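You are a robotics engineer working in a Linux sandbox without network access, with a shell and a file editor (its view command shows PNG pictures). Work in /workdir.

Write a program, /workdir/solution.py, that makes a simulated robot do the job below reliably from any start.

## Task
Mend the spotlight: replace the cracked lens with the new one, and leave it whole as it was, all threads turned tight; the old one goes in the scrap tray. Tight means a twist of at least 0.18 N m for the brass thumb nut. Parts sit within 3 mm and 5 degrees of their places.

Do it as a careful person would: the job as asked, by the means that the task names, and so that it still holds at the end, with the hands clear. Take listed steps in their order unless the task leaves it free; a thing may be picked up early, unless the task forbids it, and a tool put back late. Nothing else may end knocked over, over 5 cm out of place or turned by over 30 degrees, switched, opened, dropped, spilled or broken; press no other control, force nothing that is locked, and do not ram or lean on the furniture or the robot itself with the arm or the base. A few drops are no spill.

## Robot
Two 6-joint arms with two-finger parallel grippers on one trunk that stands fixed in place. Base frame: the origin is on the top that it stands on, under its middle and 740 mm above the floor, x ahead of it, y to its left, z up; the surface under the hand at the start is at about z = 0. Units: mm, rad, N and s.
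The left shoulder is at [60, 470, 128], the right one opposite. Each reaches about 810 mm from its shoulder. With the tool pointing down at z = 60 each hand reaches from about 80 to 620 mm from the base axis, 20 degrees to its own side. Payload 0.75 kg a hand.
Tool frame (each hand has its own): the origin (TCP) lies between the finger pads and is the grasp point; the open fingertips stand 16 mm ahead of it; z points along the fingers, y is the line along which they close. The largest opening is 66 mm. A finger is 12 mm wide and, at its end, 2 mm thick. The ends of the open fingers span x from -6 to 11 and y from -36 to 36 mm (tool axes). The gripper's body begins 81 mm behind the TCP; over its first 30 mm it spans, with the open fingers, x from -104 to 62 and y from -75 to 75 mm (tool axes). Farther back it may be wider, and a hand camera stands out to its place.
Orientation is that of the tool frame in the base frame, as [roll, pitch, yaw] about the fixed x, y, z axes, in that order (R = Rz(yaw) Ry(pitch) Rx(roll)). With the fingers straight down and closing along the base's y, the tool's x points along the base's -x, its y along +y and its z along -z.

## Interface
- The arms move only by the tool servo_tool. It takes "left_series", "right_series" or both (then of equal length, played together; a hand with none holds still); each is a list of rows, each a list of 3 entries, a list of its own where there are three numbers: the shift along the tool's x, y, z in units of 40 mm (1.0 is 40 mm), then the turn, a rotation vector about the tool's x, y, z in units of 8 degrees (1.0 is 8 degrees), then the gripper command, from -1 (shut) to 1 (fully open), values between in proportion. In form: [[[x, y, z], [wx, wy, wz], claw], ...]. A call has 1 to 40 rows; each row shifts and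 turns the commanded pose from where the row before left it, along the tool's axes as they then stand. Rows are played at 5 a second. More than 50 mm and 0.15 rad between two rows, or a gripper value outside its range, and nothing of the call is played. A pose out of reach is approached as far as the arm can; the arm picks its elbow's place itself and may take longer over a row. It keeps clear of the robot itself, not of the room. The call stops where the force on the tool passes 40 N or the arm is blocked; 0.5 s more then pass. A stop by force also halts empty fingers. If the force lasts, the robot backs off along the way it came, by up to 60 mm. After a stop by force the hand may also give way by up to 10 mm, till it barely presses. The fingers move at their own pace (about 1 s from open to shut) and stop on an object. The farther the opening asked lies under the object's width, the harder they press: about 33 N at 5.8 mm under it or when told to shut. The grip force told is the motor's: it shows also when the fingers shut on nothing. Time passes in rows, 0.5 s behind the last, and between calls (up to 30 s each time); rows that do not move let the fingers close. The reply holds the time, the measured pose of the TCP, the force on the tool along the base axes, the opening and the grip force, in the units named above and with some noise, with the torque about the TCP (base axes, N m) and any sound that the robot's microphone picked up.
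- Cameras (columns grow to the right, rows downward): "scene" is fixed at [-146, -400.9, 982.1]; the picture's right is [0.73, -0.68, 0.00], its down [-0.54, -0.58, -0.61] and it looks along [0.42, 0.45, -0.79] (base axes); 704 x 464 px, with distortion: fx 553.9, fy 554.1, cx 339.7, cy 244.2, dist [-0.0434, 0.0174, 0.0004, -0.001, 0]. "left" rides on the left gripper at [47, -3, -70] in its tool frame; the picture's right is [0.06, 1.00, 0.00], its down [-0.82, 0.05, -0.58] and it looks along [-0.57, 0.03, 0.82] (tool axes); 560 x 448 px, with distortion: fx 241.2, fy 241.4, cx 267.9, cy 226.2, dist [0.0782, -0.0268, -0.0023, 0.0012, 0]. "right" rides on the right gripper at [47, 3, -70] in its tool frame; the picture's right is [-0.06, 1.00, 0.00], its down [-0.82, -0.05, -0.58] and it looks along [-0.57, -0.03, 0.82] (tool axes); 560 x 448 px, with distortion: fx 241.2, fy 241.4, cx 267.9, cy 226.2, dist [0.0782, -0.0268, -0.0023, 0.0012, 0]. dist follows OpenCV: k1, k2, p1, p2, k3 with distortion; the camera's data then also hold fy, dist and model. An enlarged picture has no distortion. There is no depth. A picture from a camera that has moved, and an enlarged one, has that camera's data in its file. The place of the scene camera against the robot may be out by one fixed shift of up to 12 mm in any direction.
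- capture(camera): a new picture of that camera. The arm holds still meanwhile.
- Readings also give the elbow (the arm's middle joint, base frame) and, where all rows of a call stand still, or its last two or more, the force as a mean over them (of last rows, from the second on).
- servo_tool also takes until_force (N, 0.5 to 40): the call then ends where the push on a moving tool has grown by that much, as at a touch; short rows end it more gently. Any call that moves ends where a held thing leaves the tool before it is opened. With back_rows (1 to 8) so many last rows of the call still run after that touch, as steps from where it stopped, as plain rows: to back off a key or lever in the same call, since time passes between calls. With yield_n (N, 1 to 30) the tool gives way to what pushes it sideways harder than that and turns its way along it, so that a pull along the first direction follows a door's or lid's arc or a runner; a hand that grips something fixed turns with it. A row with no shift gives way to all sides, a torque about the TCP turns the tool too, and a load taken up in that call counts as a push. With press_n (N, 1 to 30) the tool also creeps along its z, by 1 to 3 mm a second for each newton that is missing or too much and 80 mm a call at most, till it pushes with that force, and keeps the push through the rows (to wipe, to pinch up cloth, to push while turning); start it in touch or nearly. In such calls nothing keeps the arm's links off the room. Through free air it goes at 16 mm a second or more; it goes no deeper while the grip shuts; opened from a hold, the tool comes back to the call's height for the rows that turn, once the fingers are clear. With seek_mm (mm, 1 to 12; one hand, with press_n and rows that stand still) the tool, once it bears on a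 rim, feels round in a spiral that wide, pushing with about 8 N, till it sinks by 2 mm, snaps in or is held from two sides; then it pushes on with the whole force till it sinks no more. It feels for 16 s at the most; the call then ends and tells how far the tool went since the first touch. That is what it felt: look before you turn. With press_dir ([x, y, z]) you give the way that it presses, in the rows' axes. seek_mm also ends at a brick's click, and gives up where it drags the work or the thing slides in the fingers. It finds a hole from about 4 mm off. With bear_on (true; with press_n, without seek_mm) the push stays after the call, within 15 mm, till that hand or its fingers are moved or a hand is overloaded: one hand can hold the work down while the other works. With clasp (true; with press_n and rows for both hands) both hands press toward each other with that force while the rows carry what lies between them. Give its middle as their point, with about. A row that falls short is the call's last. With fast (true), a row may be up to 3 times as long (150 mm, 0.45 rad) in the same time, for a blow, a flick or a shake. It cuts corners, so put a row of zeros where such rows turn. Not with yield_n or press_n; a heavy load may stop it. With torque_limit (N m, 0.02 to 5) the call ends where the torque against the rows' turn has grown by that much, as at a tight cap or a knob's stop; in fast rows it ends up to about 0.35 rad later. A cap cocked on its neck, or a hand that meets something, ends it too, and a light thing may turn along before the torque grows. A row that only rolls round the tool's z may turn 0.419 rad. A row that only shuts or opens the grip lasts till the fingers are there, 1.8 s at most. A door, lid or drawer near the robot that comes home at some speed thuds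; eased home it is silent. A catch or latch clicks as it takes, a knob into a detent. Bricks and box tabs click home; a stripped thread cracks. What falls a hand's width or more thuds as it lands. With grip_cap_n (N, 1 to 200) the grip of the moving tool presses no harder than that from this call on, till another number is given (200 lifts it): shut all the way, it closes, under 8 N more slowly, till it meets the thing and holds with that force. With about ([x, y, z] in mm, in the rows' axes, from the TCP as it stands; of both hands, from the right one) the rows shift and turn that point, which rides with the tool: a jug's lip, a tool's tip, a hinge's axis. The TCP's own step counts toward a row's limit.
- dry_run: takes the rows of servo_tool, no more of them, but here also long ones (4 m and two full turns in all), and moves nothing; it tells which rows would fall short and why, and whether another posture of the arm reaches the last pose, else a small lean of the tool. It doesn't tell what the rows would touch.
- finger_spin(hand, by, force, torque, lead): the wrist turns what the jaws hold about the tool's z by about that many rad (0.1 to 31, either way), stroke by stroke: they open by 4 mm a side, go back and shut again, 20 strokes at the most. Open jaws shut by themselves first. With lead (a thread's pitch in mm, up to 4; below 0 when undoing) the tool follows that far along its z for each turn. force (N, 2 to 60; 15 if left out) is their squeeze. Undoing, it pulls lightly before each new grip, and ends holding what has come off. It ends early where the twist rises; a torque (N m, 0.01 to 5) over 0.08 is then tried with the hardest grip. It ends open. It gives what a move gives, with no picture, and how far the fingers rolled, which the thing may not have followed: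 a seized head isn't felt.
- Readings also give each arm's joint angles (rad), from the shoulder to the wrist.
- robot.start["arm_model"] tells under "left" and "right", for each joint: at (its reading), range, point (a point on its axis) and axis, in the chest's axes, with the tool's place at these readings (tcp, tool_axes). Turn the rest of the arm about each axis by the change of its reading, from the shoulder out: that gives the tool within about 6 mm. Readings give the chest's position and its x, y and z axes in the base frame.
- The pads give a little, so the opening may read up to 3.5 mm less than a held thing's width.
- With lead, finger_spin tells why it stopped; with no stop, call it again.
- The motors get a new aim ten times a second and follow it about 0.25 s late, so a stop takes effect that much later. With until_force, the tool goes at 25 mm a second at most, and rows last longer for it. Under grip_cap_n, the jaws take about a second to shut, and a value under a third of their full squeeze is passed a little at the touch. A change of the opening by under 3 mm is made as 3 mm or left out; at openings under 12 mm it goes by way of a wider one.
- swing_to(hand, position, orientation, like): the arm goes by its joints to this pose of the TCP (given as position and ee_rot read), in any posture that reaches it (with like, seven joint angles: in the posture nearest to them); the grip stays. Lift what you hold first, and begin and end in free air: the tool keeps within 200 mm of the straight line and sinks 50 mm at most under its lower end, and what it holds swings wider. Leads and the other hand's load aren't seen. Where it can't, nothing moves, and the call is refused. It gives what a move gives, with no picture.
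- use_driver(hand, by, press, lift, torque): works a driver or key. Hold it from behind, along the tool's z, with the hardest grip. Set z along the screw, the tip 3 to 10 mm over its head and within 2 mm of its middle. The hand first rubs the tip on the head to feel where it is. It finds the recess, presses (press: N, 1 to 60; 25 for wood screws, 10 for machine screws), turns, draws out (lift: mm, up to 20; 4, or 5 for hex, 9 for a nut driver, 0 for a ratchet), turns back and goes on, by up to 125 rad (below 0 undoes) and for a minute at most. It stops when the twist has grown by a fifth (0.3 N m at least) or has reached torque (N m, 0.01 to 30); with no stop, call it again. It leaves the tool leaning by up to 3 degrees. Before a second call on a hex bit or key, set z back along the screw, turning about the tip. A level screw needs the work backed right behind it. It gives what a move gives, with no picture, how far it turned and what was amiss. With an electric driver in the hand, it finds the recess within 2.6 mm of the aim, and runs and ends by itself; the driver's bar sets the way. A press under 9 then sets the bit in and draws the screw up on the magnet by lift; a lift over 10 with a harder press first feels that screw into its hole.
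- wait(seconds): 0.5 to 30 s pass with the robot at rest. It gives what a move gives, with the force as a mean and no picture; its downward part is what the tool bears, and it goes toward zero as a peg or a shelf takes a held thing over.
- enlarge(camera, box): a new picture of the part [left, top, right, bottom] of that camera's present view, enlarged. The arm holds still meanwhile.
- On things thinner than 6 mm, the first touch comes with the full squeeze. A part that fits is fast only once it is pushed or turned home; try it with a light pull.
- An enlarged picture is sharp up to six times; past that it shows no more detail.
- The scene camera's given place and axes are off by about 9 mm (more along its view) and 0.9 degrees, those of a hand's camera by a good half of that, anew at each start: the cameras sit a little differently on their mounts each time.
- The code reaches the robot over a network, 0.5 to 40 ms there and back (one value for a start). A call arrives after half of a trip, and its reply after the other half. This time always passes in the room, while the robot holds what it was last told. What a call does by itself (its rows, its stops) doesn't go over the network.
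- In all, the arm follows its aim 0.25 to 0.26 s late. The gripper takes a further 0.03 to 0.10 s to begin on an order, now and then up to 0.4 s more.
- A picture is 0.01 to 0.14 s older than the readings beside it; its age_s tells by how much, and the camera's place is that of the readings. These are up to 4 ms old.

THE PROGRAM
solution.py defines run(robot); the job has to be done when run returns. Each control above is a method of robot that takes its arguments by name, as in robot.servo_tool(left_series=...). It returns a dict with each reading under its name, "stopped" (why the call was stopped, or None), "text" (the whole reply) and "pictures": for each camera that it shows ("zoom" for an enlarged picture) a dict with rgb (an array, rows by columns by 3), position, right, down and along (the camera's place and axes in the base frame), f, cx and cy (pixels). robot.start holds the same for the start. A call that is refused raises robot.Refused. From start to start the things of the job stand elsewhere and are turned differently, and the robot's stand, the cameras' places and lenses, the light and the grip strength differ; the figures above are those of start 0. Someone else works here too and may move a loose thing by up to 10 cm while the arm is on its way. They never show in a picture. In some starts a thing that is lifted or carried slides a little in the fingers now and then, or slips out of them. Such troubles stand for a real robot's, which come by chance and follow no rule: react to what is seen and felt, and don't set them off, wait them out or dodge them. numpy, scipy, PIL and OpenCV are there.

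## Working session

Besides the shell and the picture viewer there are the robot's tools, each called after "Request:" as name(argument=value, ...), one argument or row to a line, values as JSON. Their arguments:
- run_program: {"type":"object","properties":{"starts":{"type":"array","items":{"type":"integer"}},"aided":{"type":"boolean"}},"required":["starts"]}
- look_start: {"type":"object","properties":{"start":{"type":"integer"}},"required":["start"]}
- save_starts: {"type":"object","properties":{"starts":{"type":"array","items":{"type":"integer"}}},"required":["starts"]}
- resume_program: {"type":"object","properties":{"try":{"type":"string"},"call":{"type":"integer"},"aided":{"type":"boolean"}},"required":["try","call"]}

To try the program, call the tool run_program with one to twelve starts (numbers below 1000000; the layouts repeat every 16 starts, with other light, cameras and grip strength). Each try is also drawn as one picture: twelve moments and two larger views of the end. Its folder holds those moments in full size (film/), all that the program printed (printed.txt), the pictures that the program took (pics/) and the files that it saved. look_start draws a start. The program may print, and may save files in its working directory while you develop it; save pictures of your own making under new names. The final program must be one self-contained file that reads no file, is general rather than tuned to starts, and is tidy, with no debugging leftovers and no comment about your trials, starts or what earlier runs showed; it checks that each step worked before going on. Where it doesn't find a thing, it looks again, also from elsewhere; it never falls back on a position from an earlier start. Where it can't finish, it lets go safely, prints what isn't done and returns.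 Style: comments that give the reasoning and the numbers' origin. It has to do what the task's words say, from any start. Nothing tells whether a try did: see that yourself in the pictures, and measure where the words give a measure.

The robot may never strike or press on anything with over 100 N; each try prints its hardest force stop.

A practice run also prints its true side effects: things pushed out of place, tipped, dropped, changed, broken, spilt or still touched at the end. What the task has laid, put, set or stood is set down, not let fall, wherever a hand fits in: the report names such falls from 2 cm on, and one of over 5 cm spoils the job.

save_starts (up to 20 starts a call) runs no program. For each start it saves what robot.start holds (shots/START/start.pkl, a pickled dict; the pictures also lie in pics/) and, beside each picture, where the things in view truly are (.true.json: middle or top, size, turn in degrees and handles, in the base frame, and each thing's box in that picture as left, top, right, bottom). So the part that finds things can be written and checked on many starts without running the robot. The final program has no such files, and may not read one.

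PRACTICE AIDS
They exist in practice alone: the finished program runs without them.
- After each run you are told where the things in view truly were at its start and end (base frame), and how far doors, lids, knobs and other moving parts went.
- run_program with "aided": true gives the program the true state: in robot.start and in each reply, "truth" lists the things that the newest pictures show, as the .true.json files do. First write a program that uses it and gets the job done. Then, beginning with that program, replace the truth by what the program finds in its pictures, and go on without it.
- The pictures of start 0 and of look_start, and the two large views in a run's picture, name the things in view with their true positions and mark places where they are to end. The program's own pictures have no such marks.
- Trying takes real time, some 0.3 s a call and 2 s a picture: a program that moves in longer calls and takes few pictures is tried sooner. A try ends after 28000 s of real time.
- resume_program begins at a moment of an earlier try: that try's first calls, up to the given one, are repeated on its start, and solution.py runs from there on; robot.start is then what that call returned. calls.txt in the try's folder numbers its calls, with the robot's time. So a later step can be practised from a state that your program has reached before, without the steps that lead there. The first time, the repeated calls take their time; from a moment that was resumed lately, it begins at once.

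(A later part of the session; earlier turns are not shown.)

View /workdir/pics/a.png

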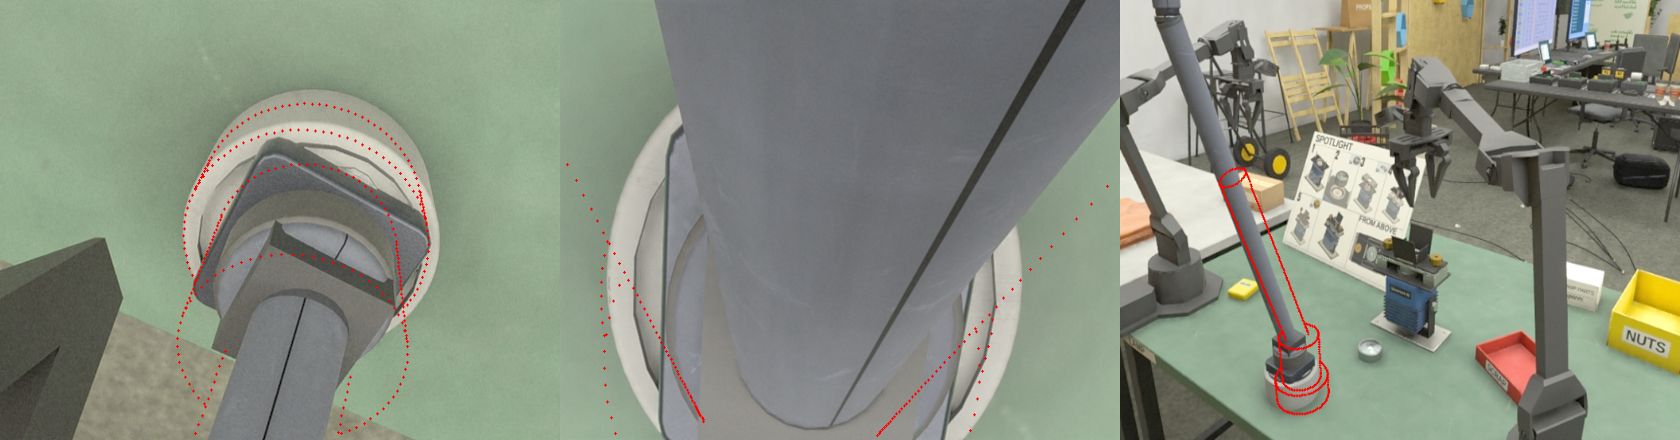

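```bash
cd /workdir/dev; ls; wc -l src/*; cat build.sh; ls /workdir/runs | tail -20
```

```text
ba2.py
build.sh
core.py
devtools.py
e1.py
e10.py
e11.py
e12.py
e13.py
e14.py
e2.py
e3.py
e4.py
e5.py
e6.py
e7.py
e8.py
e9.py
ed.py
kview.py
ld
lg
mont.py
off.py
old
plot.py
pm.py
src
t20.py
t21.py
t22.py
t23.py
t30.py
t31.py
t31h.py
t32.py
t33.py
t34.py
t35.py
t36.py
t37.py
t38.py
t39.py
t40.py
t41.py
t42.py
t43.py
t44.py
t45.py
t46.py
t47.py
t48.py
t49.py
t50.py
t51.py
t52.py
t53.py
t54.py
t55.py
t56.py
t57.py
t58.py
t59.py
t60.py
t61.py
t62.py
y1.py
y10.py
y2.py
y3.py
y4.py
y5.py
y6.py
y7.py
y8.py
y9.py
   167 src/a_geometry.py
   127 src/b_solids.py
    40 src/c_parts.py
   135 src/d_fit.py
   165 src/d_search.py
    93 src/e_arm.py
   267 src/f_control.py
   170 src/g_room.py
    47 src/g_turning.py
   505 src/h_job.py
   543 src/i_work.py
  2259 total
#!/bin/bash
# usage: build.sh [extra dev files]
cd /workdir/dev; cat src/*.py > core.py; cat core.py "$@" > /workdir/solution.py; python3 -m py_compile /workdir/solution.py
039_start96
039_start99
040_start102
040_start103
040_start104
040_start105
040_start106
040_start107
040_start108
040_start109
040_start110
040_start111
040_start112
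040_start96
041_start113
041_start114
041_start115
041_start116
041_start117
041_start118
```

```bash
cd /workdir/dev; cat src/a_geometry.py src/b_solids.py src/c_parts.py
```

```text
"""Mend the spotlight."""
import collections
import itertools

import cv2
import numpy as np
from scipy import ndimage
from scipy.spatial.distance import cdist
from scipy.spatial.transform import Rotation

# ---------------------------------------------------------------- poses (4 x 4, mm and rad)

UP = np.array([0., 0., 1.])
DEG = np.pi / 180


def rot(vector):
    return cv2.Rodrigues(np.asarray(vector, float))[0]


def rotvec(R):
    return Rotation.from_matrix(R).as_rotvec()


def frame(R=np.eye(3), p=(0, 0, 0)):
    T = np.eye(4)
    T[:3, :3], T[:3, 3] = R, p
    return T


def shift(x=0., y=0., z=0.):
    return frame(p=(x, y, z))


def upright(x, y, z=0., yaw=0.):
    return frame(rot(UP * yaw), (x, y, z))


def turned(x=0., y=0., z=0.):
    """A turn by a rotation vector in degrees."""
    return frame(rot(np.array([x, y, z]) * DEG))


def raised(pose, height):
    return shift(z=height) @ pose


def backed(tool, distance):
    return tool @ shift(z=-distance)


def inv(T):
    return frame(T[:3, :3].T, -T[:3, :3].T @ T[:3, 3])


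def apply(T, points):
    return np.asarray(points, float) @ T[:3, :3].T + T[:3, 3]


def gap(A, B):
    """Shift and turn, in the outer frame's axes, that take pose A to pose B."""
    return np.r_[B[:3, 3] - A[:3, 3], rotvec(B[:3, :3] @ A[:3, :3].T)]


def moved(T, step):
    """The inverse of gap: pose T after that shift and turn."""
    return frame(rot(step[3:]) @ T[:3, :3], T[:3, 3] + step[:3])


def yaw_of(T):
    return np.arctan2(T[1, 0] - T[0, 1], T[0, 0] + T[1, 1])


def tilt_of(T):
    """Degrees between a pose's z and the vertical."""
    return np.degrees(np.arccos(np.clip(T[2, 2], -1, 1)))


def lean_of(tool):
    """The turn that takes fingers from straight down to where they point."""
    axis = np.cross(-UP, tool[:3, 2])
    return axis / np.sinc(np.arccos(np.clip(-tool[2, 2], -1, 1)) / np.pi)


def six(mm, degrees):
    """Spread of a pose: three lengths and three angles."""
    return np.r_[np.broadcast_to(mm, 3), np.broadcast_to(degrees, 3) * DEG]


def wrap(angle, period=2 * np.pi):
    return (angle + period / 2) % period - period / 2


def hand_down(x, y, z, yaw=0.):
    """Tool pose with the fingers straight down; at yaw 0 they close along y."""
    return frame(rot(UP * yaw) @ np.diag([-1., 1., -1.]), (x, y, z))


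class Picture:
    """A picture with its lens. Whoever took it corrects pose (the camera's) and sets the rest."""

    def __init__(self, data):
        self.rgb = np.asarray(data['rgb'])
        self.f = np.array([data['f'], data.get('fy', data['f'])])
        self.centre = np.array([data['cx'], data['cy']])
        self.dist = np.asarray(data.get('dist', np.zeros(5)), float)
        self.size = np.array(self.rgb.shape[1::-1])
        u, _, v = np.linalg.svd(np.c_[data['right'], data['down'], data['along']])
        self.pose = frame(u @ v, data['position'])
        self.q = self.tool = self.tint = self.slopes = None
        self.smooth = cv2.GaussianBlur(self.rgb.astype(np.float32), (0, 0), 0.7)
        self.free = np.ones(self.rgb.shape[:2], np.uint8)    # 0 where the fingers hide the view

    def project(self, points):
        """Pixels of world points."""
        X = apply(inv(self.pose), points)
        x, y = (np.clip(X[..., i] / np.maximum(X[..., 2], 1e-3), -10, 10) for i in (0, 1))
        k1, k2, p1, p2, k3 = self.dist
        r2 = np.minimum(x * x + y * y, 2.5)      # the polynomial folds back beyond the corners
        g = 1 + r2 * (k1 + r2 * (k2 + r2 * k3))
        return np.stack([x * g + 2 * p1 * x * y + p2 * (r2 + 2 * x * x),
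                         y * g + p1 * (r2 + 2 * y * y) + 2 * p2 * x * y], -1) * self.f + self.centre

    def rays(self, pixels):
        """Unit directions, in the world, through pixels."""
        n = (np.asarray(pixels, float).reshape(-1, 1, 2) - self.centre) / self.f
        n = cv2.undistortPoints(n, np.eye(3), self.dist).reshape(-1, 2)
        d = np.c_[n, np.ones(len(n))] @ self.pose[:3, :3].T
        return d / np.linalg.norm(d, axis=1, keepdims=True)

    def on_level(self, pixels, z):
        """World points at height z that show at these pixels."""
        d, eye = self.rays(pixels), self.pose[:3, 3]
        return eye + d * ((z - eye[2]) / np.minimum(d[:, 2], -1e-3))[:, None]

    def box(self, points, margin):
        """The part of the picture, [left, top, right, bottom], that holds these world points."""
        u = self.project(points)
        low = np.clip(u.min(0) - margin, 0, self.size - 40)
        return [int(v) for v in np.r_[low, np.clip(u.max(0) + margin, low + 40, self.size)]]

    def shows(self, points, margin=3):
        """Which world points fall inside the picture and beside the fingers."""
        u = self.project(points)
        ok = ((u > margin) & (u < self.size - 1 - margin)).all(-1)
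        return ok & (apply(inv(self.pose), points)[..., 2] > 10) & (self.at(self.free, u) > 0)

    def hull(self, points):
        return cv2.convexHull(np.clip(self.project(points), -9999, 9999).astype(np.int32))

    def within(self, points):
        """Marks what is in view within the outline of these world points."""
        return (cv2.fillConvexPoly(np.zeros_like(self.free), self.hull(points), 1) & self.free) > 0

    def hide(self, points):
        """Leaves out of account what lies within the outline of these world points."""
        cv2.fillConvexPoly(self.free, self.hull(points), 0)
        self.slopes = None

    def at(self, image, pixels):
        i = np.clip(np.round(pixels), 0, self.size - 1).astype(int)
        return image[i[..., 1], i[..., 0]]

    def sample(self, image, points):
        """What an image of the picture's size holds where the world points show."""
        return self.at(image, self.project(points))


# ---------------------------------------------------------------- solids and their edges

def along(a, b, spacing):
    """Points, with their direction, spread over the line from a to b."""
    a, b = np.asarray(a, float), np.asarray(b, float)
    length = np.linalg.norm(b - a)
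    n = int(length / spacing)
    return np.c_[a + ((np.arange(n) + .5) / max(n, 1))[:, None] * (b - a),
                 np.tile((b - a) / length, (n, 1))]


def around(x, y, z, r, spacing):
    """Points, with their direction, spread over a level circle."""
    n = max(12, int(2 * np.pi * r / spacing))
    a = (np.arange(n) + .5) * 2 * np.pi / n
    c, s = np.cos(a), np.sin(a)
    return np.c_[x + r * c, y + r * s, z + 0 * a, -s, c, 0 * a]


def carried(T, edges):
    return np.c_[apply(T, edges[:, :3]), edges[:, 3:] @ T[:3, :3].T]


SKIN = 0.04     # mm that a solid is shrunk by, so that it doesn't hide its own edges


class Block:
    """A box with upright bores (x, y, r). With no spacing it only hides other things."""

    def __init__(self, a, b, bores=(), pose=np.eye(4), spacing=5.):
        self.lo, self.hi = np.minimum(a, b).astype(float), np.maximum(a, b).astype(float)
        self.bores, self.pose = bores, pose
        lines = [np.zeros((0, 6))]
        for axis in range(3 if spacing else 0):
            for corner in ((0, 0), (0, 1), (1, 0), (1, 1)):
                ends = [np.where(np.insert(corner, axis, end), self.hi, self.lo) for end in (0, 1)]
                lines.append(along(*ends, spacing))
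        for x, y, r in bores if spacing else ():
            lines += [around(x, y, z, r, .7 * spacing) for z in (self.lo[2], self.hi[2])]
        self.lines = np.vstack(lines)

    def edges(self, eye):
        return self.lines

    def span(self, eye, rays):
        """Where each ray eye + t * ray enters and leaves."""
        a, b = (self.lo + SKIN - eye) / rays, (self.hi - SKIN - eye) / rays
        return np.minimum(a, b).max(1), np.maximum(a, b).min(1)


class Plate(Block):
    """A dark box with bevelled edges. Of a bevel, the lower edge stands out against what lies
    behind it, and the upper one where the side below it is in view."""

    def __init__(self, a, b, bevel, bores=()):
        super().__init__(a, b, bores, spacing=0)
        self.rims = []
        for axis in (0, 1):
            for way, wall in ((-1, self.lo[axis]), (1, self.hi[axis])):
                def rim(inset, z):
                    ends = np.array([self.lo + 1, self.hi - 1])
                    ends[:, axis], ends[:, 2] = wall - way * inset, z
                    return along(*ends, 4.)
                facing = np.vstack([rim(bevel, self.hi[2]), rim(0, self.lo[2] + bevel)])
                self.rims.append((axis, way, wall, facing, rim(0, self.hi[2] - bevel)))
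        self.lines = np.vstack([self.lines] + [around(x, y, z, r, min(3., r / 2))
                                               for x, y, r in bores for z in (self.lo[2], self.hi[2])])
        self.hi[2] -= bevel

    def edges(self, eye):
        return np.vstack([self.lines] + [facing if way * (eye[axis] - wall) > 0 else far
                                         for axis, way, wall, facing, far in self.rims])


class Tube:
    """An upright cylinder, solid or with a bore."""

    def __init__(self, r, z0, z1, bore=0., pose=np.eye(4), spacing=3.):
        self.r, self.z, self.pose, self.spacing = r, (z0, z1), pose, spacing
        self.bores = [(0, 0, bore)] if bore else []
        self.lines = np.vstack([around(0, 0, z, radius, spacing) for z in self.z for radius in (r, bore) if radius])

    def edges(self, eye):
        distance = np.hypot(eye[0], eye[1])
        if distance < 1.5 * self.r:
            return self.lines
        flanks = np.arctan2(eye[1], eye[0]) + np.arccos(self.r / distance) * np.array([-1, 1])
        return np.vstack([self.lines] + [
            along(*[(self.r * np.cos(a), self.r * np.sin(a), z) for z in self.z], self.spacing)
            for a in flanks])

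    def span(self, eye, rays):
        a, b = (rays[:, :2] ** 2).sum(1), rays[:, :2] @ eye[:2]
        root = np.sqrt(np.maximum(b * b - a * (eye[:2] @ eye[:2] - (self.r - SKIN) ** 2), 0))
        low, high = (self.z[0] + SKIN - eye[2]) / rays[:, 2], (self.z[1] - SKIN - eye[2]) / rays[:, 2]
        return (np.maximum((-b - root) / a, np.minimum(low, high)),
                np.minimum((-b + root) / a, np.maximum(low, high)))


def first_hit(things, eye, points):
    """The share of the way from eye to each point that is free of the things, a list of (solids, pose)."""
    free = np.ones(len(points))
    for solids, pose in things:
        for solid in solids:
            back = inv(pose @ solid.pose)
            start = apply(back, eye)
            rays = apply(back, points) - start
            rays[np.abs(rays) < 1e-9] = 1e-9
            enter, leave = solid.span(start, rays)
            leave = np.minimum(leave, 1)
            hit = (enter < leave) & (leave > 0)
            for x, y, r in solid.bores:
                off = [np.hypot(*(start[:2] - (x, y) + t[:, None] * rays[:, :2]).T) for t in (enter, leave)]
                hit &= np.maximum(*off) > r + 2 * SKIN
            free[hit] = np.minimum(free, enter)[hit]
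    return free


def edges_in_view(picture, things, others=()):
    """World points and directions of the things' edges that the picture should show."""
    eye = picture.pose[:3, 3]
    edges = np.vstack([carried(pose @ solid.pose, solid.edges(apply(inv(pose @ solid.pose), eye)))
                       for solids, pose in things for solid in solids])
    edges = edges[picture.shows(edges[:, :3])]
    return edges[first_hit(list(things) + list(others), eye, edges[:, :3]) == 1]


# ---------------------------------------------------------------- the spotlight's parts
# Sizes are measured from pictures. Each part's origin is the middle of its underside, the body's lies
# on the table, and the studs stand on the y axis.

SIDES = (-1, 1)
STUD_Y, STUD_TOP = 60., 164.
DECK_Z, SEAT_TOP, SHADE_Z, NUT_Z = 125., 131., 148., 152.
TRAY_FLOOR = 4.
THREAD_TOP, PITCH = 158., 1.        # above the thread the stud is a plain pilot; M6

BODY = [Plate((-42.5, -75, 116.8), (42.5, 75, DECK_Z), 1.1),
        Block((-39, -84.4, 0), (39, 84.4, 4), spacing=8),       # foot plate
        Block((-40, -54, 10), (40, 54, 117), spacing=0),        # housing
        Block((-12, -66, 4), (12, 66, 95), spacing=0),          # yoke
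        Tube(31, DECK_Z, SEAT_TOP, bore=27.6, spacing=4),       # the lens's seat
        Tube(19.85, DECK_Z, DECK_Z + .1, spacing=6)]            # reflector
for stud in (shift(y=-STUD_Y), shift(y=STUD_Y)):
    BODY += [Tube(3, DECK_Z, STUD_TOP - 2.4, pose=stud, spacing=2),
             Tube(2, STUD_TOP - .01, STUD_TOP, pose=stud, spacing=1)]

LENS = [Tube(26, 1.2, 16.6)] + [Tube(25, z, z + .1, bore=22.9, spacing=4) for z in (0, 17.8)]     # with bevelled rims

STUD_HOLES = [(0, side * STUD_Y, 3.95) for side in SIDES]
RETAINER = [Block((-27.75, -73.1, 18), (27.75, 73.1, 23), [(0, 0, 21.05)] + STUD_HOLES, spacing=4)]
RETAINER += [Block((-27.75, side * 47.2, 0), (27.75, side * 73.1, 18)) for side in SIDES]

SHADE = [Plate((-27.9, -73.1, 0), (27.9, 73.1, 4), .25, [(0, 0, 22)] + STUD_HOLES)]
for half in (upright(0, 0), upright(0, 0, 0, np.pi)):       # a long flap, a short one and a hinge pin
    SHADE += [Block((-.95, -28.8, 0), (.95, 28.8, 47.3), pose=half @ frame(rot((0, .249, 0)), (26.1, 0, 6))),
              Block((-19.85, 25.6, 4), (19.85, 28, 29.4), pose=half),
              Tube(.5, -19.7, 19.7, pose=half @ frame(rot((np.pi / 2, 0, 0)), (25.2, 0, 7.25)), spacing=5)]

NUT = [Tube(13, 6, 16.9, spacing=2.5), Tube(7.6, 0, 6), Tube(3.33, -.05, 16.95, spacing=2)]     # head, foot, bore

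TRAY = [Block(side * np.array(a), side * np.array(b), pose=shift(z=15), spacing=4) for side in SIDES       # its walls
        for a, b in (((57, -75, -15), (60, 75, 15)), ((-60, 72, -15), (60, 75, 15)))]

# The robot's own trunk, at the origin: a foot, a clamp and a pole that leans back.
TRUNK = [Tube(52, 0, 35), Tube(36, 35, 110), Tube(24, 0, 310, pose=shift(z=100) @ turned(y=-20))]
```

```bash
cd /workdir/dev; cat src/d_fit.py src/d_search.py src/e_arm.py
```

```text
# ---------------------------------------------------------------- fitting a pose to edges

def best_of(scored, count):
    """So many of a list of (score, thing), the best first."""
    return sorted(scored, key=lambda entry: -entry[0])[:count]


def edge_directions(picture, edges):
    """Pixels of edge points and the unit direction of the edge there."""
    u = picture.project(edges[:, :3])
    t = picture.project(edges[:, :3] + .1 * edges[:, 3:]) - u
    return u, t / np.maximum(np.linalg.norm(t, axis=1, keepdims=True), 1e-9)


def nearest_edges(picture, u, t, reach):
    """Looks across each edge point for a step in colour: its offset (pixels), weight, normal."""
    normal = np.c_[-t[:, 1], t[:, 0]]
    steps = np.arange(-int(2.5 * reach + 2), int(2.5 * reach + 2) + .1, .5)
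    across = (u[:, None] + steps[:, None] * normal[:, None]).astype(np.float32)
    colour = np.mean([cv2.remap(picture.smooth, across + (k * t[:, None]).astype(np.float32), None,
                                cv2.INTER_LINEAR, borderMode=cv2.BORDER_REPLICATE)
                      for k in range(-2, 3)], axis=0)      # along the edge, against the grain
    slope = np.linalg.norm(colour[:, 2:] - colour[:, :-2], axis=2)
    a, b, c = slope[:, :-2], slope[:, 1:-1], slope[:, 2:]
    place = steps[2:-2] + .25 * (a - c) / np.minimum(a - 2 * b + c, -1e-6)
    # The parts are black, so a step counts by its size against the root of the brightness.
    strength = b * 5 / np.sqrt(colour[:, 2:-2].mean(2) + 4)
    strength = np.where((b > a) & (b >= c) & (strength > .8), np.minimum(strength, 8), 0)
    best = (strength * np.exp(-.5 * (np.clip(place, -99, 99) / reach) ** 2)).argmax(1)
    rows = np.arange(len(u))
    weight = np.minimum(strength[rows, best], 6) / 6
    return np.where(weight > 0, place[rows, best], 0), weight, normal


class Fit:
    """Outcome of fit_edges: the world motion found, how well the edges agree, how sure it is."""

    def __init__(self, motion, score=0., count=0, information=np.zeros((6, 6))):
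        self.motion, self.score, self.count, self.information = motion, score, count, information
    def __repr__(self): return f'fit({self.score:.2f} n{self.count})'  #D


def fit_edges(picture, edges_at, pivot, sigma, reaches):
    """Moves a model till its edges lie on the picture's.

    edges_at(motion) gives the model's visible edges after a world motion. sigma (mm, rad) is how far
    it is likely to be off, about the pivot; reaches are the shrinking search widths in pixels.
    """
    total, prior = np.zeros(6), np.diag(1 / np.asarray(sigma, float) ** 2)
    centre = shift(*pivot)
    motion = np.eye(4)
    for reach in reaches:
        edges = edges_at(motion)
        if len(edges) < 12:
            return Fit(motion)
        points = edges[:, :3]
        u, t = edge_directions(picture, edges)
        offset, weight, normal = nearest_edges(picture, u, t, reach)
        slide = np.stack([((picture.project(points + .01 * axis) - u) * normal).sum(1) * 100
                          for axis in np.eye(3)], 1)
        J = np.c_[slide, np.cross(points - pivot - total[:3], slide)]
        step = np.zeros(6)
        for _ in range(5):
            w = weight / (1 + ((offset - J @ step) / (.6 * reach)) ** 2) / max(1., reach) ** 2
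            information = J.T @ (J * w[:, None])
            step = np.linalg.solve(information + prior, J.T @ (w * offset) - prior @ total)
        total = gap(centre, moved(moved(centre, total), step))
        motion = moved(centre, total) @ inv(centre)
    tolerance = max(.8, .14 * np.median(np.linalg.norm(slide, axis=1)))      # px; knurls aren't in the models
    score = np.mean(weight * np.exp(-.5 * ((offset - J @ step) / tolerance) ** 2))
    return Fit(motion, score, len(edges), information)


def distinct(picture, edges):
    """Of edge points that show within 1.5 mm of each other, one: a part seen edge-on would else match any line."""
    if not len(edges):
        return edges
    cell = 1.5 * picture.f[0] / np.linalg.norm(edges[:, :3].mean(0) - picture.pose[:3, 3])
    return edges[np.unique(np.round(picture.project(edges[:, :3]) / cell) @ (1, 1e4), return_index=True)[1]]


def edge_maps(picture, edges):
    """How much more the picture changes across each of 12 directions than across the others,
    with the edge points' pixels and the direction of each."""
    if picture.slopes is None:
        root = np.sqrt(cv2.GaussianBlur(picture.smooth, (0, 0), 1.3) + 4) * 10
        gx, gy = cv2.Sobel(root, -1, 1, 0) / 8, cv2.Sobel(root, -1, 0, 1) / 8
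        maps = np.array([np.minimum(np.linalg.norm(gx * np.cos(a) + gy * np.sin(a), axis=2), 5)
                         for a in np.arange(12) * 15 * DEG], np.float32) * picture.free
        picture.slopes = maps - maps.mean(0)
    u, t = edge_directions(picture, edges)
    return picture.slopes, u, np.round(np.arctan2(t[:, 0], -t[:, 1]) / (15 * DEG)).astype(int) % 12


def slide_search(picture, edges, span):
    """World motion (a turn about the camera) that best lays edges on the picture, within span px,
    and how much speaks for it."""
    if len(edges) < 12:
        return np.eye(4), 0.
    maps, u, bins = edge_maps(picture, edges)
    votes = np.zeros((2 * span + 1,) * 2, np.float32)
    for (x, y), k in zip(np.round(u).astype(int) - span, bins):
        patch = maps[k, max(y, 0):y + len(votes), max(x, 0):x + len(votes)]
        votes[max(-y, 0):, max(-x, 0):][:patch.shape[0], :patch.shape[1]] += patch
    best = np.array(np.unravel_index(votes.argmax(), votes.shape))[::-1] - span
    a, b = picture.rays([u.mean(0), u.mean(0) + best])
    eye = shift(*picture.pose[:3, 3])
    return eye @ frame(rot(np.cross(a, b))) @ inv(eye), votes.max() / np.sqrt(len(u))


def shift_search(picture, edges, reach):
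    """The shifts, up to reach mm each way, that best lay edges close to the camera on the picture."""
    maps, _, bins = edge_maps(picture, edges)
    maps = ndimage.gaussian_filter(maps, (0, 2.5, 2.5))     # a step of 1 mm is some 7 px
    shifts = np.stack(np.meshgrid(*[np.arange(-reach, reach + 1.)] * 3, indexing='ij'), -1)
    votes = sum(picture.sample(maps[k], point + shifts) for point, k in zip(edges[:, :3], bins))
    peaks = votes == ndimage.maximum_filter(votes, 5)
    return [shift(*way) for _, way in best_of(zip(votes[peaks], shifts[peaks]), 6)]


WIDE, NARROW = (8, 6, 4, 3, 2, 1.5, 1.2, 1), (3, 2, 1.5, 1.2, 1)


def fit_things(picture, things, pivot, sigma, reaches=NARROW, others=(), span=0):
    """Fits things, a list of (solids, pose) that move as one; others only hide them."""
    first = slide_search(picture, edges_in_view(picture, things, others), span)[0] if span else np.eye(4)

    def edges_at(motion):
        return edges_in_view(picture, [(s, motion @ first @ pose) for s, pose in things], others)

    fit = fit_edges(picture, edges_at, apply(first, pivot), sigma, reaches)
    fit.motion = fit.motion @ first
    return fit



# ---------------------------------------------------------------- finding things by colour and outline

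def grid(xs, ys, z=0.):
    """Points [i, j] at xs[i], ys[j]."""
    return np.stack(np.broadcast_arrays(np.asarray(xs)[:, None], np.asarray(ys)[None], z), -1).astype(float)


def chroma(picture):
    """Log of red and of blue over green: shadows leave it alone and a colour cast only shifts it."""
    colour = np.log(cv2.GaussianBlur(picture.smooth, (0, 0), 1.) + 3)
    return colour[..., [0, 2]] - colour[..., [1]]


def table_chroma(picture):
    """The commonest colour among the greener part of the top in front of the robot."""
    points = grid(np.arange(40, 600, 12), np.arange(-560, 560, 12)).reshape(-1, 3)
    values = picture.sample(chroma(picture), points[picture.shows(points)])
    values = values[values.sum(1) <= np.percentile(values.sum(1), 60)]
    near = np.linalg.norm(values[::5, None] - values, axis=2) < .06
    return values[near[near.sum(1).argmax()]].mean(0)


# Each of these marks the pixels of one kind. tint is the chroma less the table's: about (.3, .15) for
# what is grey, black or white, with much less blue for yellow and brown, and over 1 in red for the tray.

def is_table(picture):
    return np.linalg.norm(picture.tint, axis=2) < .14


def is_object(picture):
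    return ~is_table(picture) & ~is_red(picture)


def is_red(picture):
    return picture.tint[..., 0] > .9


def is_bright(picture):
    red = picture.smooth[..., 0]
    return is_object(picture) & (red > 1.3 * np.percentile(red[is_table(picture)], 75))


def is_glare(picture):
    """As bright as the picture gets: from 200 to 255, as the camera sets its exposure."""
    red = picture.smooth[..., 0]
    return (red > max(170, .93 * red.max())) & ~is_red(picture)


def is_yellow(picture, least=.4):
    return (picture.tint @ (1, -1) > least) & ~is_red(picture)


def is_brass(picture):
    """Yellower than the cracked lens's brown, which comes to 0.7. Glare leaves half the colour, or none."""
    return is_yellow(picture, np.where(is_glare(picture), .4, .8))


def colour_misfit(picture, part, pose, others, evidence):
    """The share of a pose's silhouette that isn't of the part's colour, and of a band round it that is.
    evidence is 1 where the picture has that colour, -1 where it hasn't and 0 where one can't tell."""
    u, eye = picture.project(apply(pose, part.outline)), picture.pose[:3, 3]
    cell = np.ptp(u, axis=0).max() / 40
    pixels = grid(*[np.arange(low - 4 * cell, high + 4 * cell, cell) for low, high in zip(u.min(0), u.max(0))])[..., :2]
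    own, rest = (first_hit(things, eye, eye + 2000 * picture.rays(pixels)).reshape(pixels.shape[:2])
                 for things in ([(part.solids, pose)], others))
    votes = picture.at(evidence, pixels) * ((pixels > 0) & (pixels < picture.size - 1)).all(-1)
    band = ndimage.binary_dilation(own < 1, iterations=4) & ~ndimage.binary_dilation(own < 1)
    inside, outside = votes[own < rest], votes[band & ((rest == 1) | (part.solids is NUT))]
    return (inside < 0).sum() / (abs(inside).sum() + 1), (outside > 0).sum() / (abs(outside).sum() + 10)


def outline_search(picture, part, z, middle, reach):
    """Likely poses of a part that stands at height z, best first, as (score, pose).

    The picture is laid flat at the height of the part's face. A score of 1 means that the face has the
    part's colour all over, and a band round it nowhere.
    """
    cell = max(2., part.radius / 30)
    half = int((part.radius + 12) / cell) + 1
    span = np.arange(-int(reach / cell) - half, int(reach / cell) + half + 1) * cell
    points = grid(middle[0] + span, middle[1] + span, z + part.face_z)
    evidence = np.where(picture.sample(part.colour(picture), points), 1, -1) * picture.shows(points)
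    local = grid(*[np.arange(-half, half + 1) * cell] * 2)
    yaws = [0.] if part.round else np.arange(-90, 90, 5) * DEG
    scores = []
    for yaw in yaws:
        face = part.face(*np.moveaxis(apply(upright(0, 0, 0, -yaw), local)[..., :2], -1, 0))
        ring = ndimage.binary_dilation(face, iterations=round(10 / cell)) & ~ndimage.binary_dilation(face)
        scores.append(cv2.filter2D(evidence.astype(np.float32), -1, (face / face.sum() - ring / ring.sum()) / 2,
                                   borderType=cv2.BORDER_CONSTANT))
    best, turn = np.max(scores, 0), np.argmax(scores, 0)
    peaks = (best == ndimage.maximum_filter(best, 15)) & (best > .25)
    peaks &= np.hypot(span[:, None], span) <= reach
    found = [(best[i, j], upright(*points[i, j, :2], z, yaws[turn[i, j]])) for i, j in np.argwhere(peaks)]
    return best_of(found, 12)


def disc(radius):
    return lambda x, y: np.hypot(x, y) < radius


def oblong(half_x, half_y, bore=-1.):
    return lambda x, y: (abs(x) < half_x) & (abs(y) < half_y) & (np.hypot(x, y) > bore)


class Part:
    """A thing of the job.

    face(x, y) marks the level face, face_z above its underside, by which it is looked for.
    To be fitted it is gripped where it is width wide, with the TCP grip_z above its underside and
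    turned by grip_yaw (None: any way). seat is its pose in the spotlight, and depth how far it sinks
    there from where it could first catch. tipped lists the turns from upright to the other ways in which
    it can lie, and pinches the places where it can then be gripped: (a pose that closes along y, width).
    """

    def __init__(self, name, solids, size, face, face_z, colour=is_object, width=0., grip_z=0., grip_yaw=None,
                 seat=None, depth=0., tipped=(), pinches=()):
        self.name, self.solids, self.size = name, solids, np.array(size, float)
        self.face, self.face_z, self.colour = face, face_z, colour
        self.width, self.grip_z, self.grip_yaw, self.pinches = width, grip_z, grip_yaw, pinches
        self.seat, self.depth, self.seated = seat, depth, seat is not None
        self.round = size[0] == size[1]
        self.radius = size[0] / 2 if self.round else np.hypot(size[0], size[1]) / 2
        self.outline = np.vstack([apply(solid.pose, solid.edges(np.zeros(3))[:, :3]) for solid in solids])
        self.rests = np.array([np.eye(4)] + [raised(turn, -self.bottom(turn)) for turn in tipped])
        self.pose = self.held = None        # where it lies loose, or where it is in the tool frame
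        self.last = None                    # where it went missing

    def corners(self, pose):
        return apply(pose, list(itertools.product(*[(-s / 2, s / 2) for s in self.size[:2]], (0, self.size[2]))))

    def middle(self, pose):
        return apply(pose, (0, 0, self.face_z))

    def centre(self, pose):
        return apply(pose, (0, 0, self.size[2] / 2))

    def bottom(self, pose):
        return apply(pose, self.outline)[:, 2].min()

    def lies(self):
        """The ways in which it can lie on a level, turned in steps that an edge fit can bridge."""
        yaws = np.arange(0, 360, 15 if self.round else 10)
        return np.array([turned(z=yaw) @ rest for rest in self.rests
                         for yaw in (yaws if abs(rest[2, 2]) < .99 else [0] if self.round else yaws[yaws < 180])])

    def leans(self):
        """The ways in which it can lean on something. A half turn about its z changes nothing."""
        tilts = [turned(y=tilt) @ turned(z=spin) for tilt in range(0, 181, 18) for spin in
                 np.linspace(0, 180, 1 if self.round else max(1, round(10 * np.sin(tilt * DEG))), endpoint=False)]
        return np.array([turned(z=yaw) @ raised(tilt, -self.bottom(tilt)) for tilt in tilts for yaw in range(0, 360, 10)])

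    def stands(self, pose):
        """Whether that is upright on the table."""
        return tilt_of(pose) < 8 and pose[2, 3] < 10

    def settle(self):
        """A picture tells distance only to a few mm, so what is about as low as the table lies on it."""
        if self.bottom(self.pose) < 7:
            self.pose = raised(self.pose, -self.bottom(self.pose))

    def lose(self, pose):
        self.last, self.pose, self.seated = pose, None, False

# ---------------------------------------------------------------- an arm and its hand camera

JOINTS = [0, 1, 3, 4, 5, 6]     # of the seven readings, the third is no joint

# A finger's outline in the tool frame, y counted from half the opening.
TIP_NEAR, TIP_BACK, TIP_FAR = (8.2, 0., 17.1), (8., 1.5, 17.7), (-1.6, -.1, 17.)
ROOT_FAR, ROOT_BACK = (-15.4, 3.7, -20.), (13.6, 13.4, -10.)
TIP_PIVOT = np.array([0., 0., 10.])


def finger_points(points, width, side):
    return (np.array(points, float) + (0, width / 2, 0)) * (1, side, 1)


def finger_edges(width):
    lines = [(TIP_NEAR, TIP_FAR, .8), (TIP_FAR, ROOT_FAR, 1.3), (TIP_BACK, ROOT_BACK, 1.3)]
    return np.vstack([along(*finger_points([a, b], width, side), spacing)[1:-1]
                      for a, b, spacing in lines for side in SIDES])


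def fit_fingers(picture, width):
    """Where the fingers are seen to be, in a picture whose pose is given in the tool frame."""
    edges = finger_edges(width)

    def fit_from(first):
        def edges_at(motion):
            shown = carried(motion @ first, edges)
            return shown[picture.shows(shown[:, :3])]

        fit = fit_edges(picture, edges_at, apply(first, TIP_PIVOT), six(4., 2.), WIDE[1:])
        fit.motion = fit.motion @ first
        return fit

    # The camera sits some 5 mm off its given place, and up to 20 mm along its view.
    return max(map(fit_from, shift_search(picture, edges, 23)), key=lambda fit: fit.score)


def finger_mask(picture, width):
    """Marks what the fingers and their carriages cover of a hand camera's picture."""
    outline = [TIP_BACK, TIP_NEAR, TIP_FAR, ROOT_FAR, (-24, 5, -48), (-24, 5, -95), (-24, 70, -95), (17, 70, -26),
               (16.5, 19.5, -24)]
    for side in SIDES:
        corners = finger_points(outline, width, side)
        rim = np.linspace(corners, np.roll(corners, -1, 0), 8, axis=1).reshape(-1, 3)
        pixels = np.round(np.clip(picture.project(apply(picture.tool, rim)), -9999, 9999)).astype(np.int32)
        cv2.fillPoly(picture.free, [pixels], 0)
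        cv2.polylines(picture.free, [pixels], True, 0, 7)


class Chain:
    """Forward and inverse kinematics from robot.start['arm_model']."""

    def __init__(self, start, side):
        model = start['arm_model'][side]
        self.at, self.range, self.point, axis = (np.array(model[k], float)[JOINTS]
                                                 for k in ('at', 'range', 'point', 'axis'))
        self.axis = axis / np.linalg.norm(axis, axis=1, keepdims=True)
        self.chest = shift(*start['chest position'])
        u, _, v = np.linalg.svd(np.array(model['tool_axes']).T)
        self.tcp = frame(u @ v, model['tcp'])

    def forward(self, q):
        """The tool's pose, and each joint's axis and a point on it."""
        T, axes, points = self.chest, [], []
        for axis, point, angle in zip(self.axis, self.point, q - self.at):
            axes.append(T[:3, :3] @ axis)
            points.append(apply(T, point))
            R = rot(axis * angle)
            T = T @ frame(R, point - R @ point)
        return T @ self.tcp, np.array(axes), np.array(points)

    def jacobian(self, q, point=None):
        T, axes, points = self.forward(q)
        return np.c_[np.cross(axes, (T[:3, 3] if point is None else point) - points), axes].T

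    def inverse(self, T, q):
        """Joint angles near q that reach T, or None."""
        for _ in range(30):
            error = gap(self.forward(q)[0], T)
            if np.abs(error[:3]).max() < .01 and np.abs(error[3:]).max() < 1e-4:
                return q
            step = np.linalg.lstsq(self.jacobian(q), error, rcond=None)[0]
            q = q + step * min(1, .4 / np.abs(step).max())
        return None

    def weights(self, q):
        """Torque (N m) of the arm's weight at each joint, for links of about 0.8 kg each."""
        T, axes, points = self.forward(q)
        links = [(1, (points[1] + points[2]) / 2), (3, points[3]), (5, apply(T, (0, 0, -110)))]
        return np.array([sum(axes[j] @ np.cross(middle - points[j], -8e-3 * UP)
                             for last, middle in links if j <= last) for j in range(6)])
```

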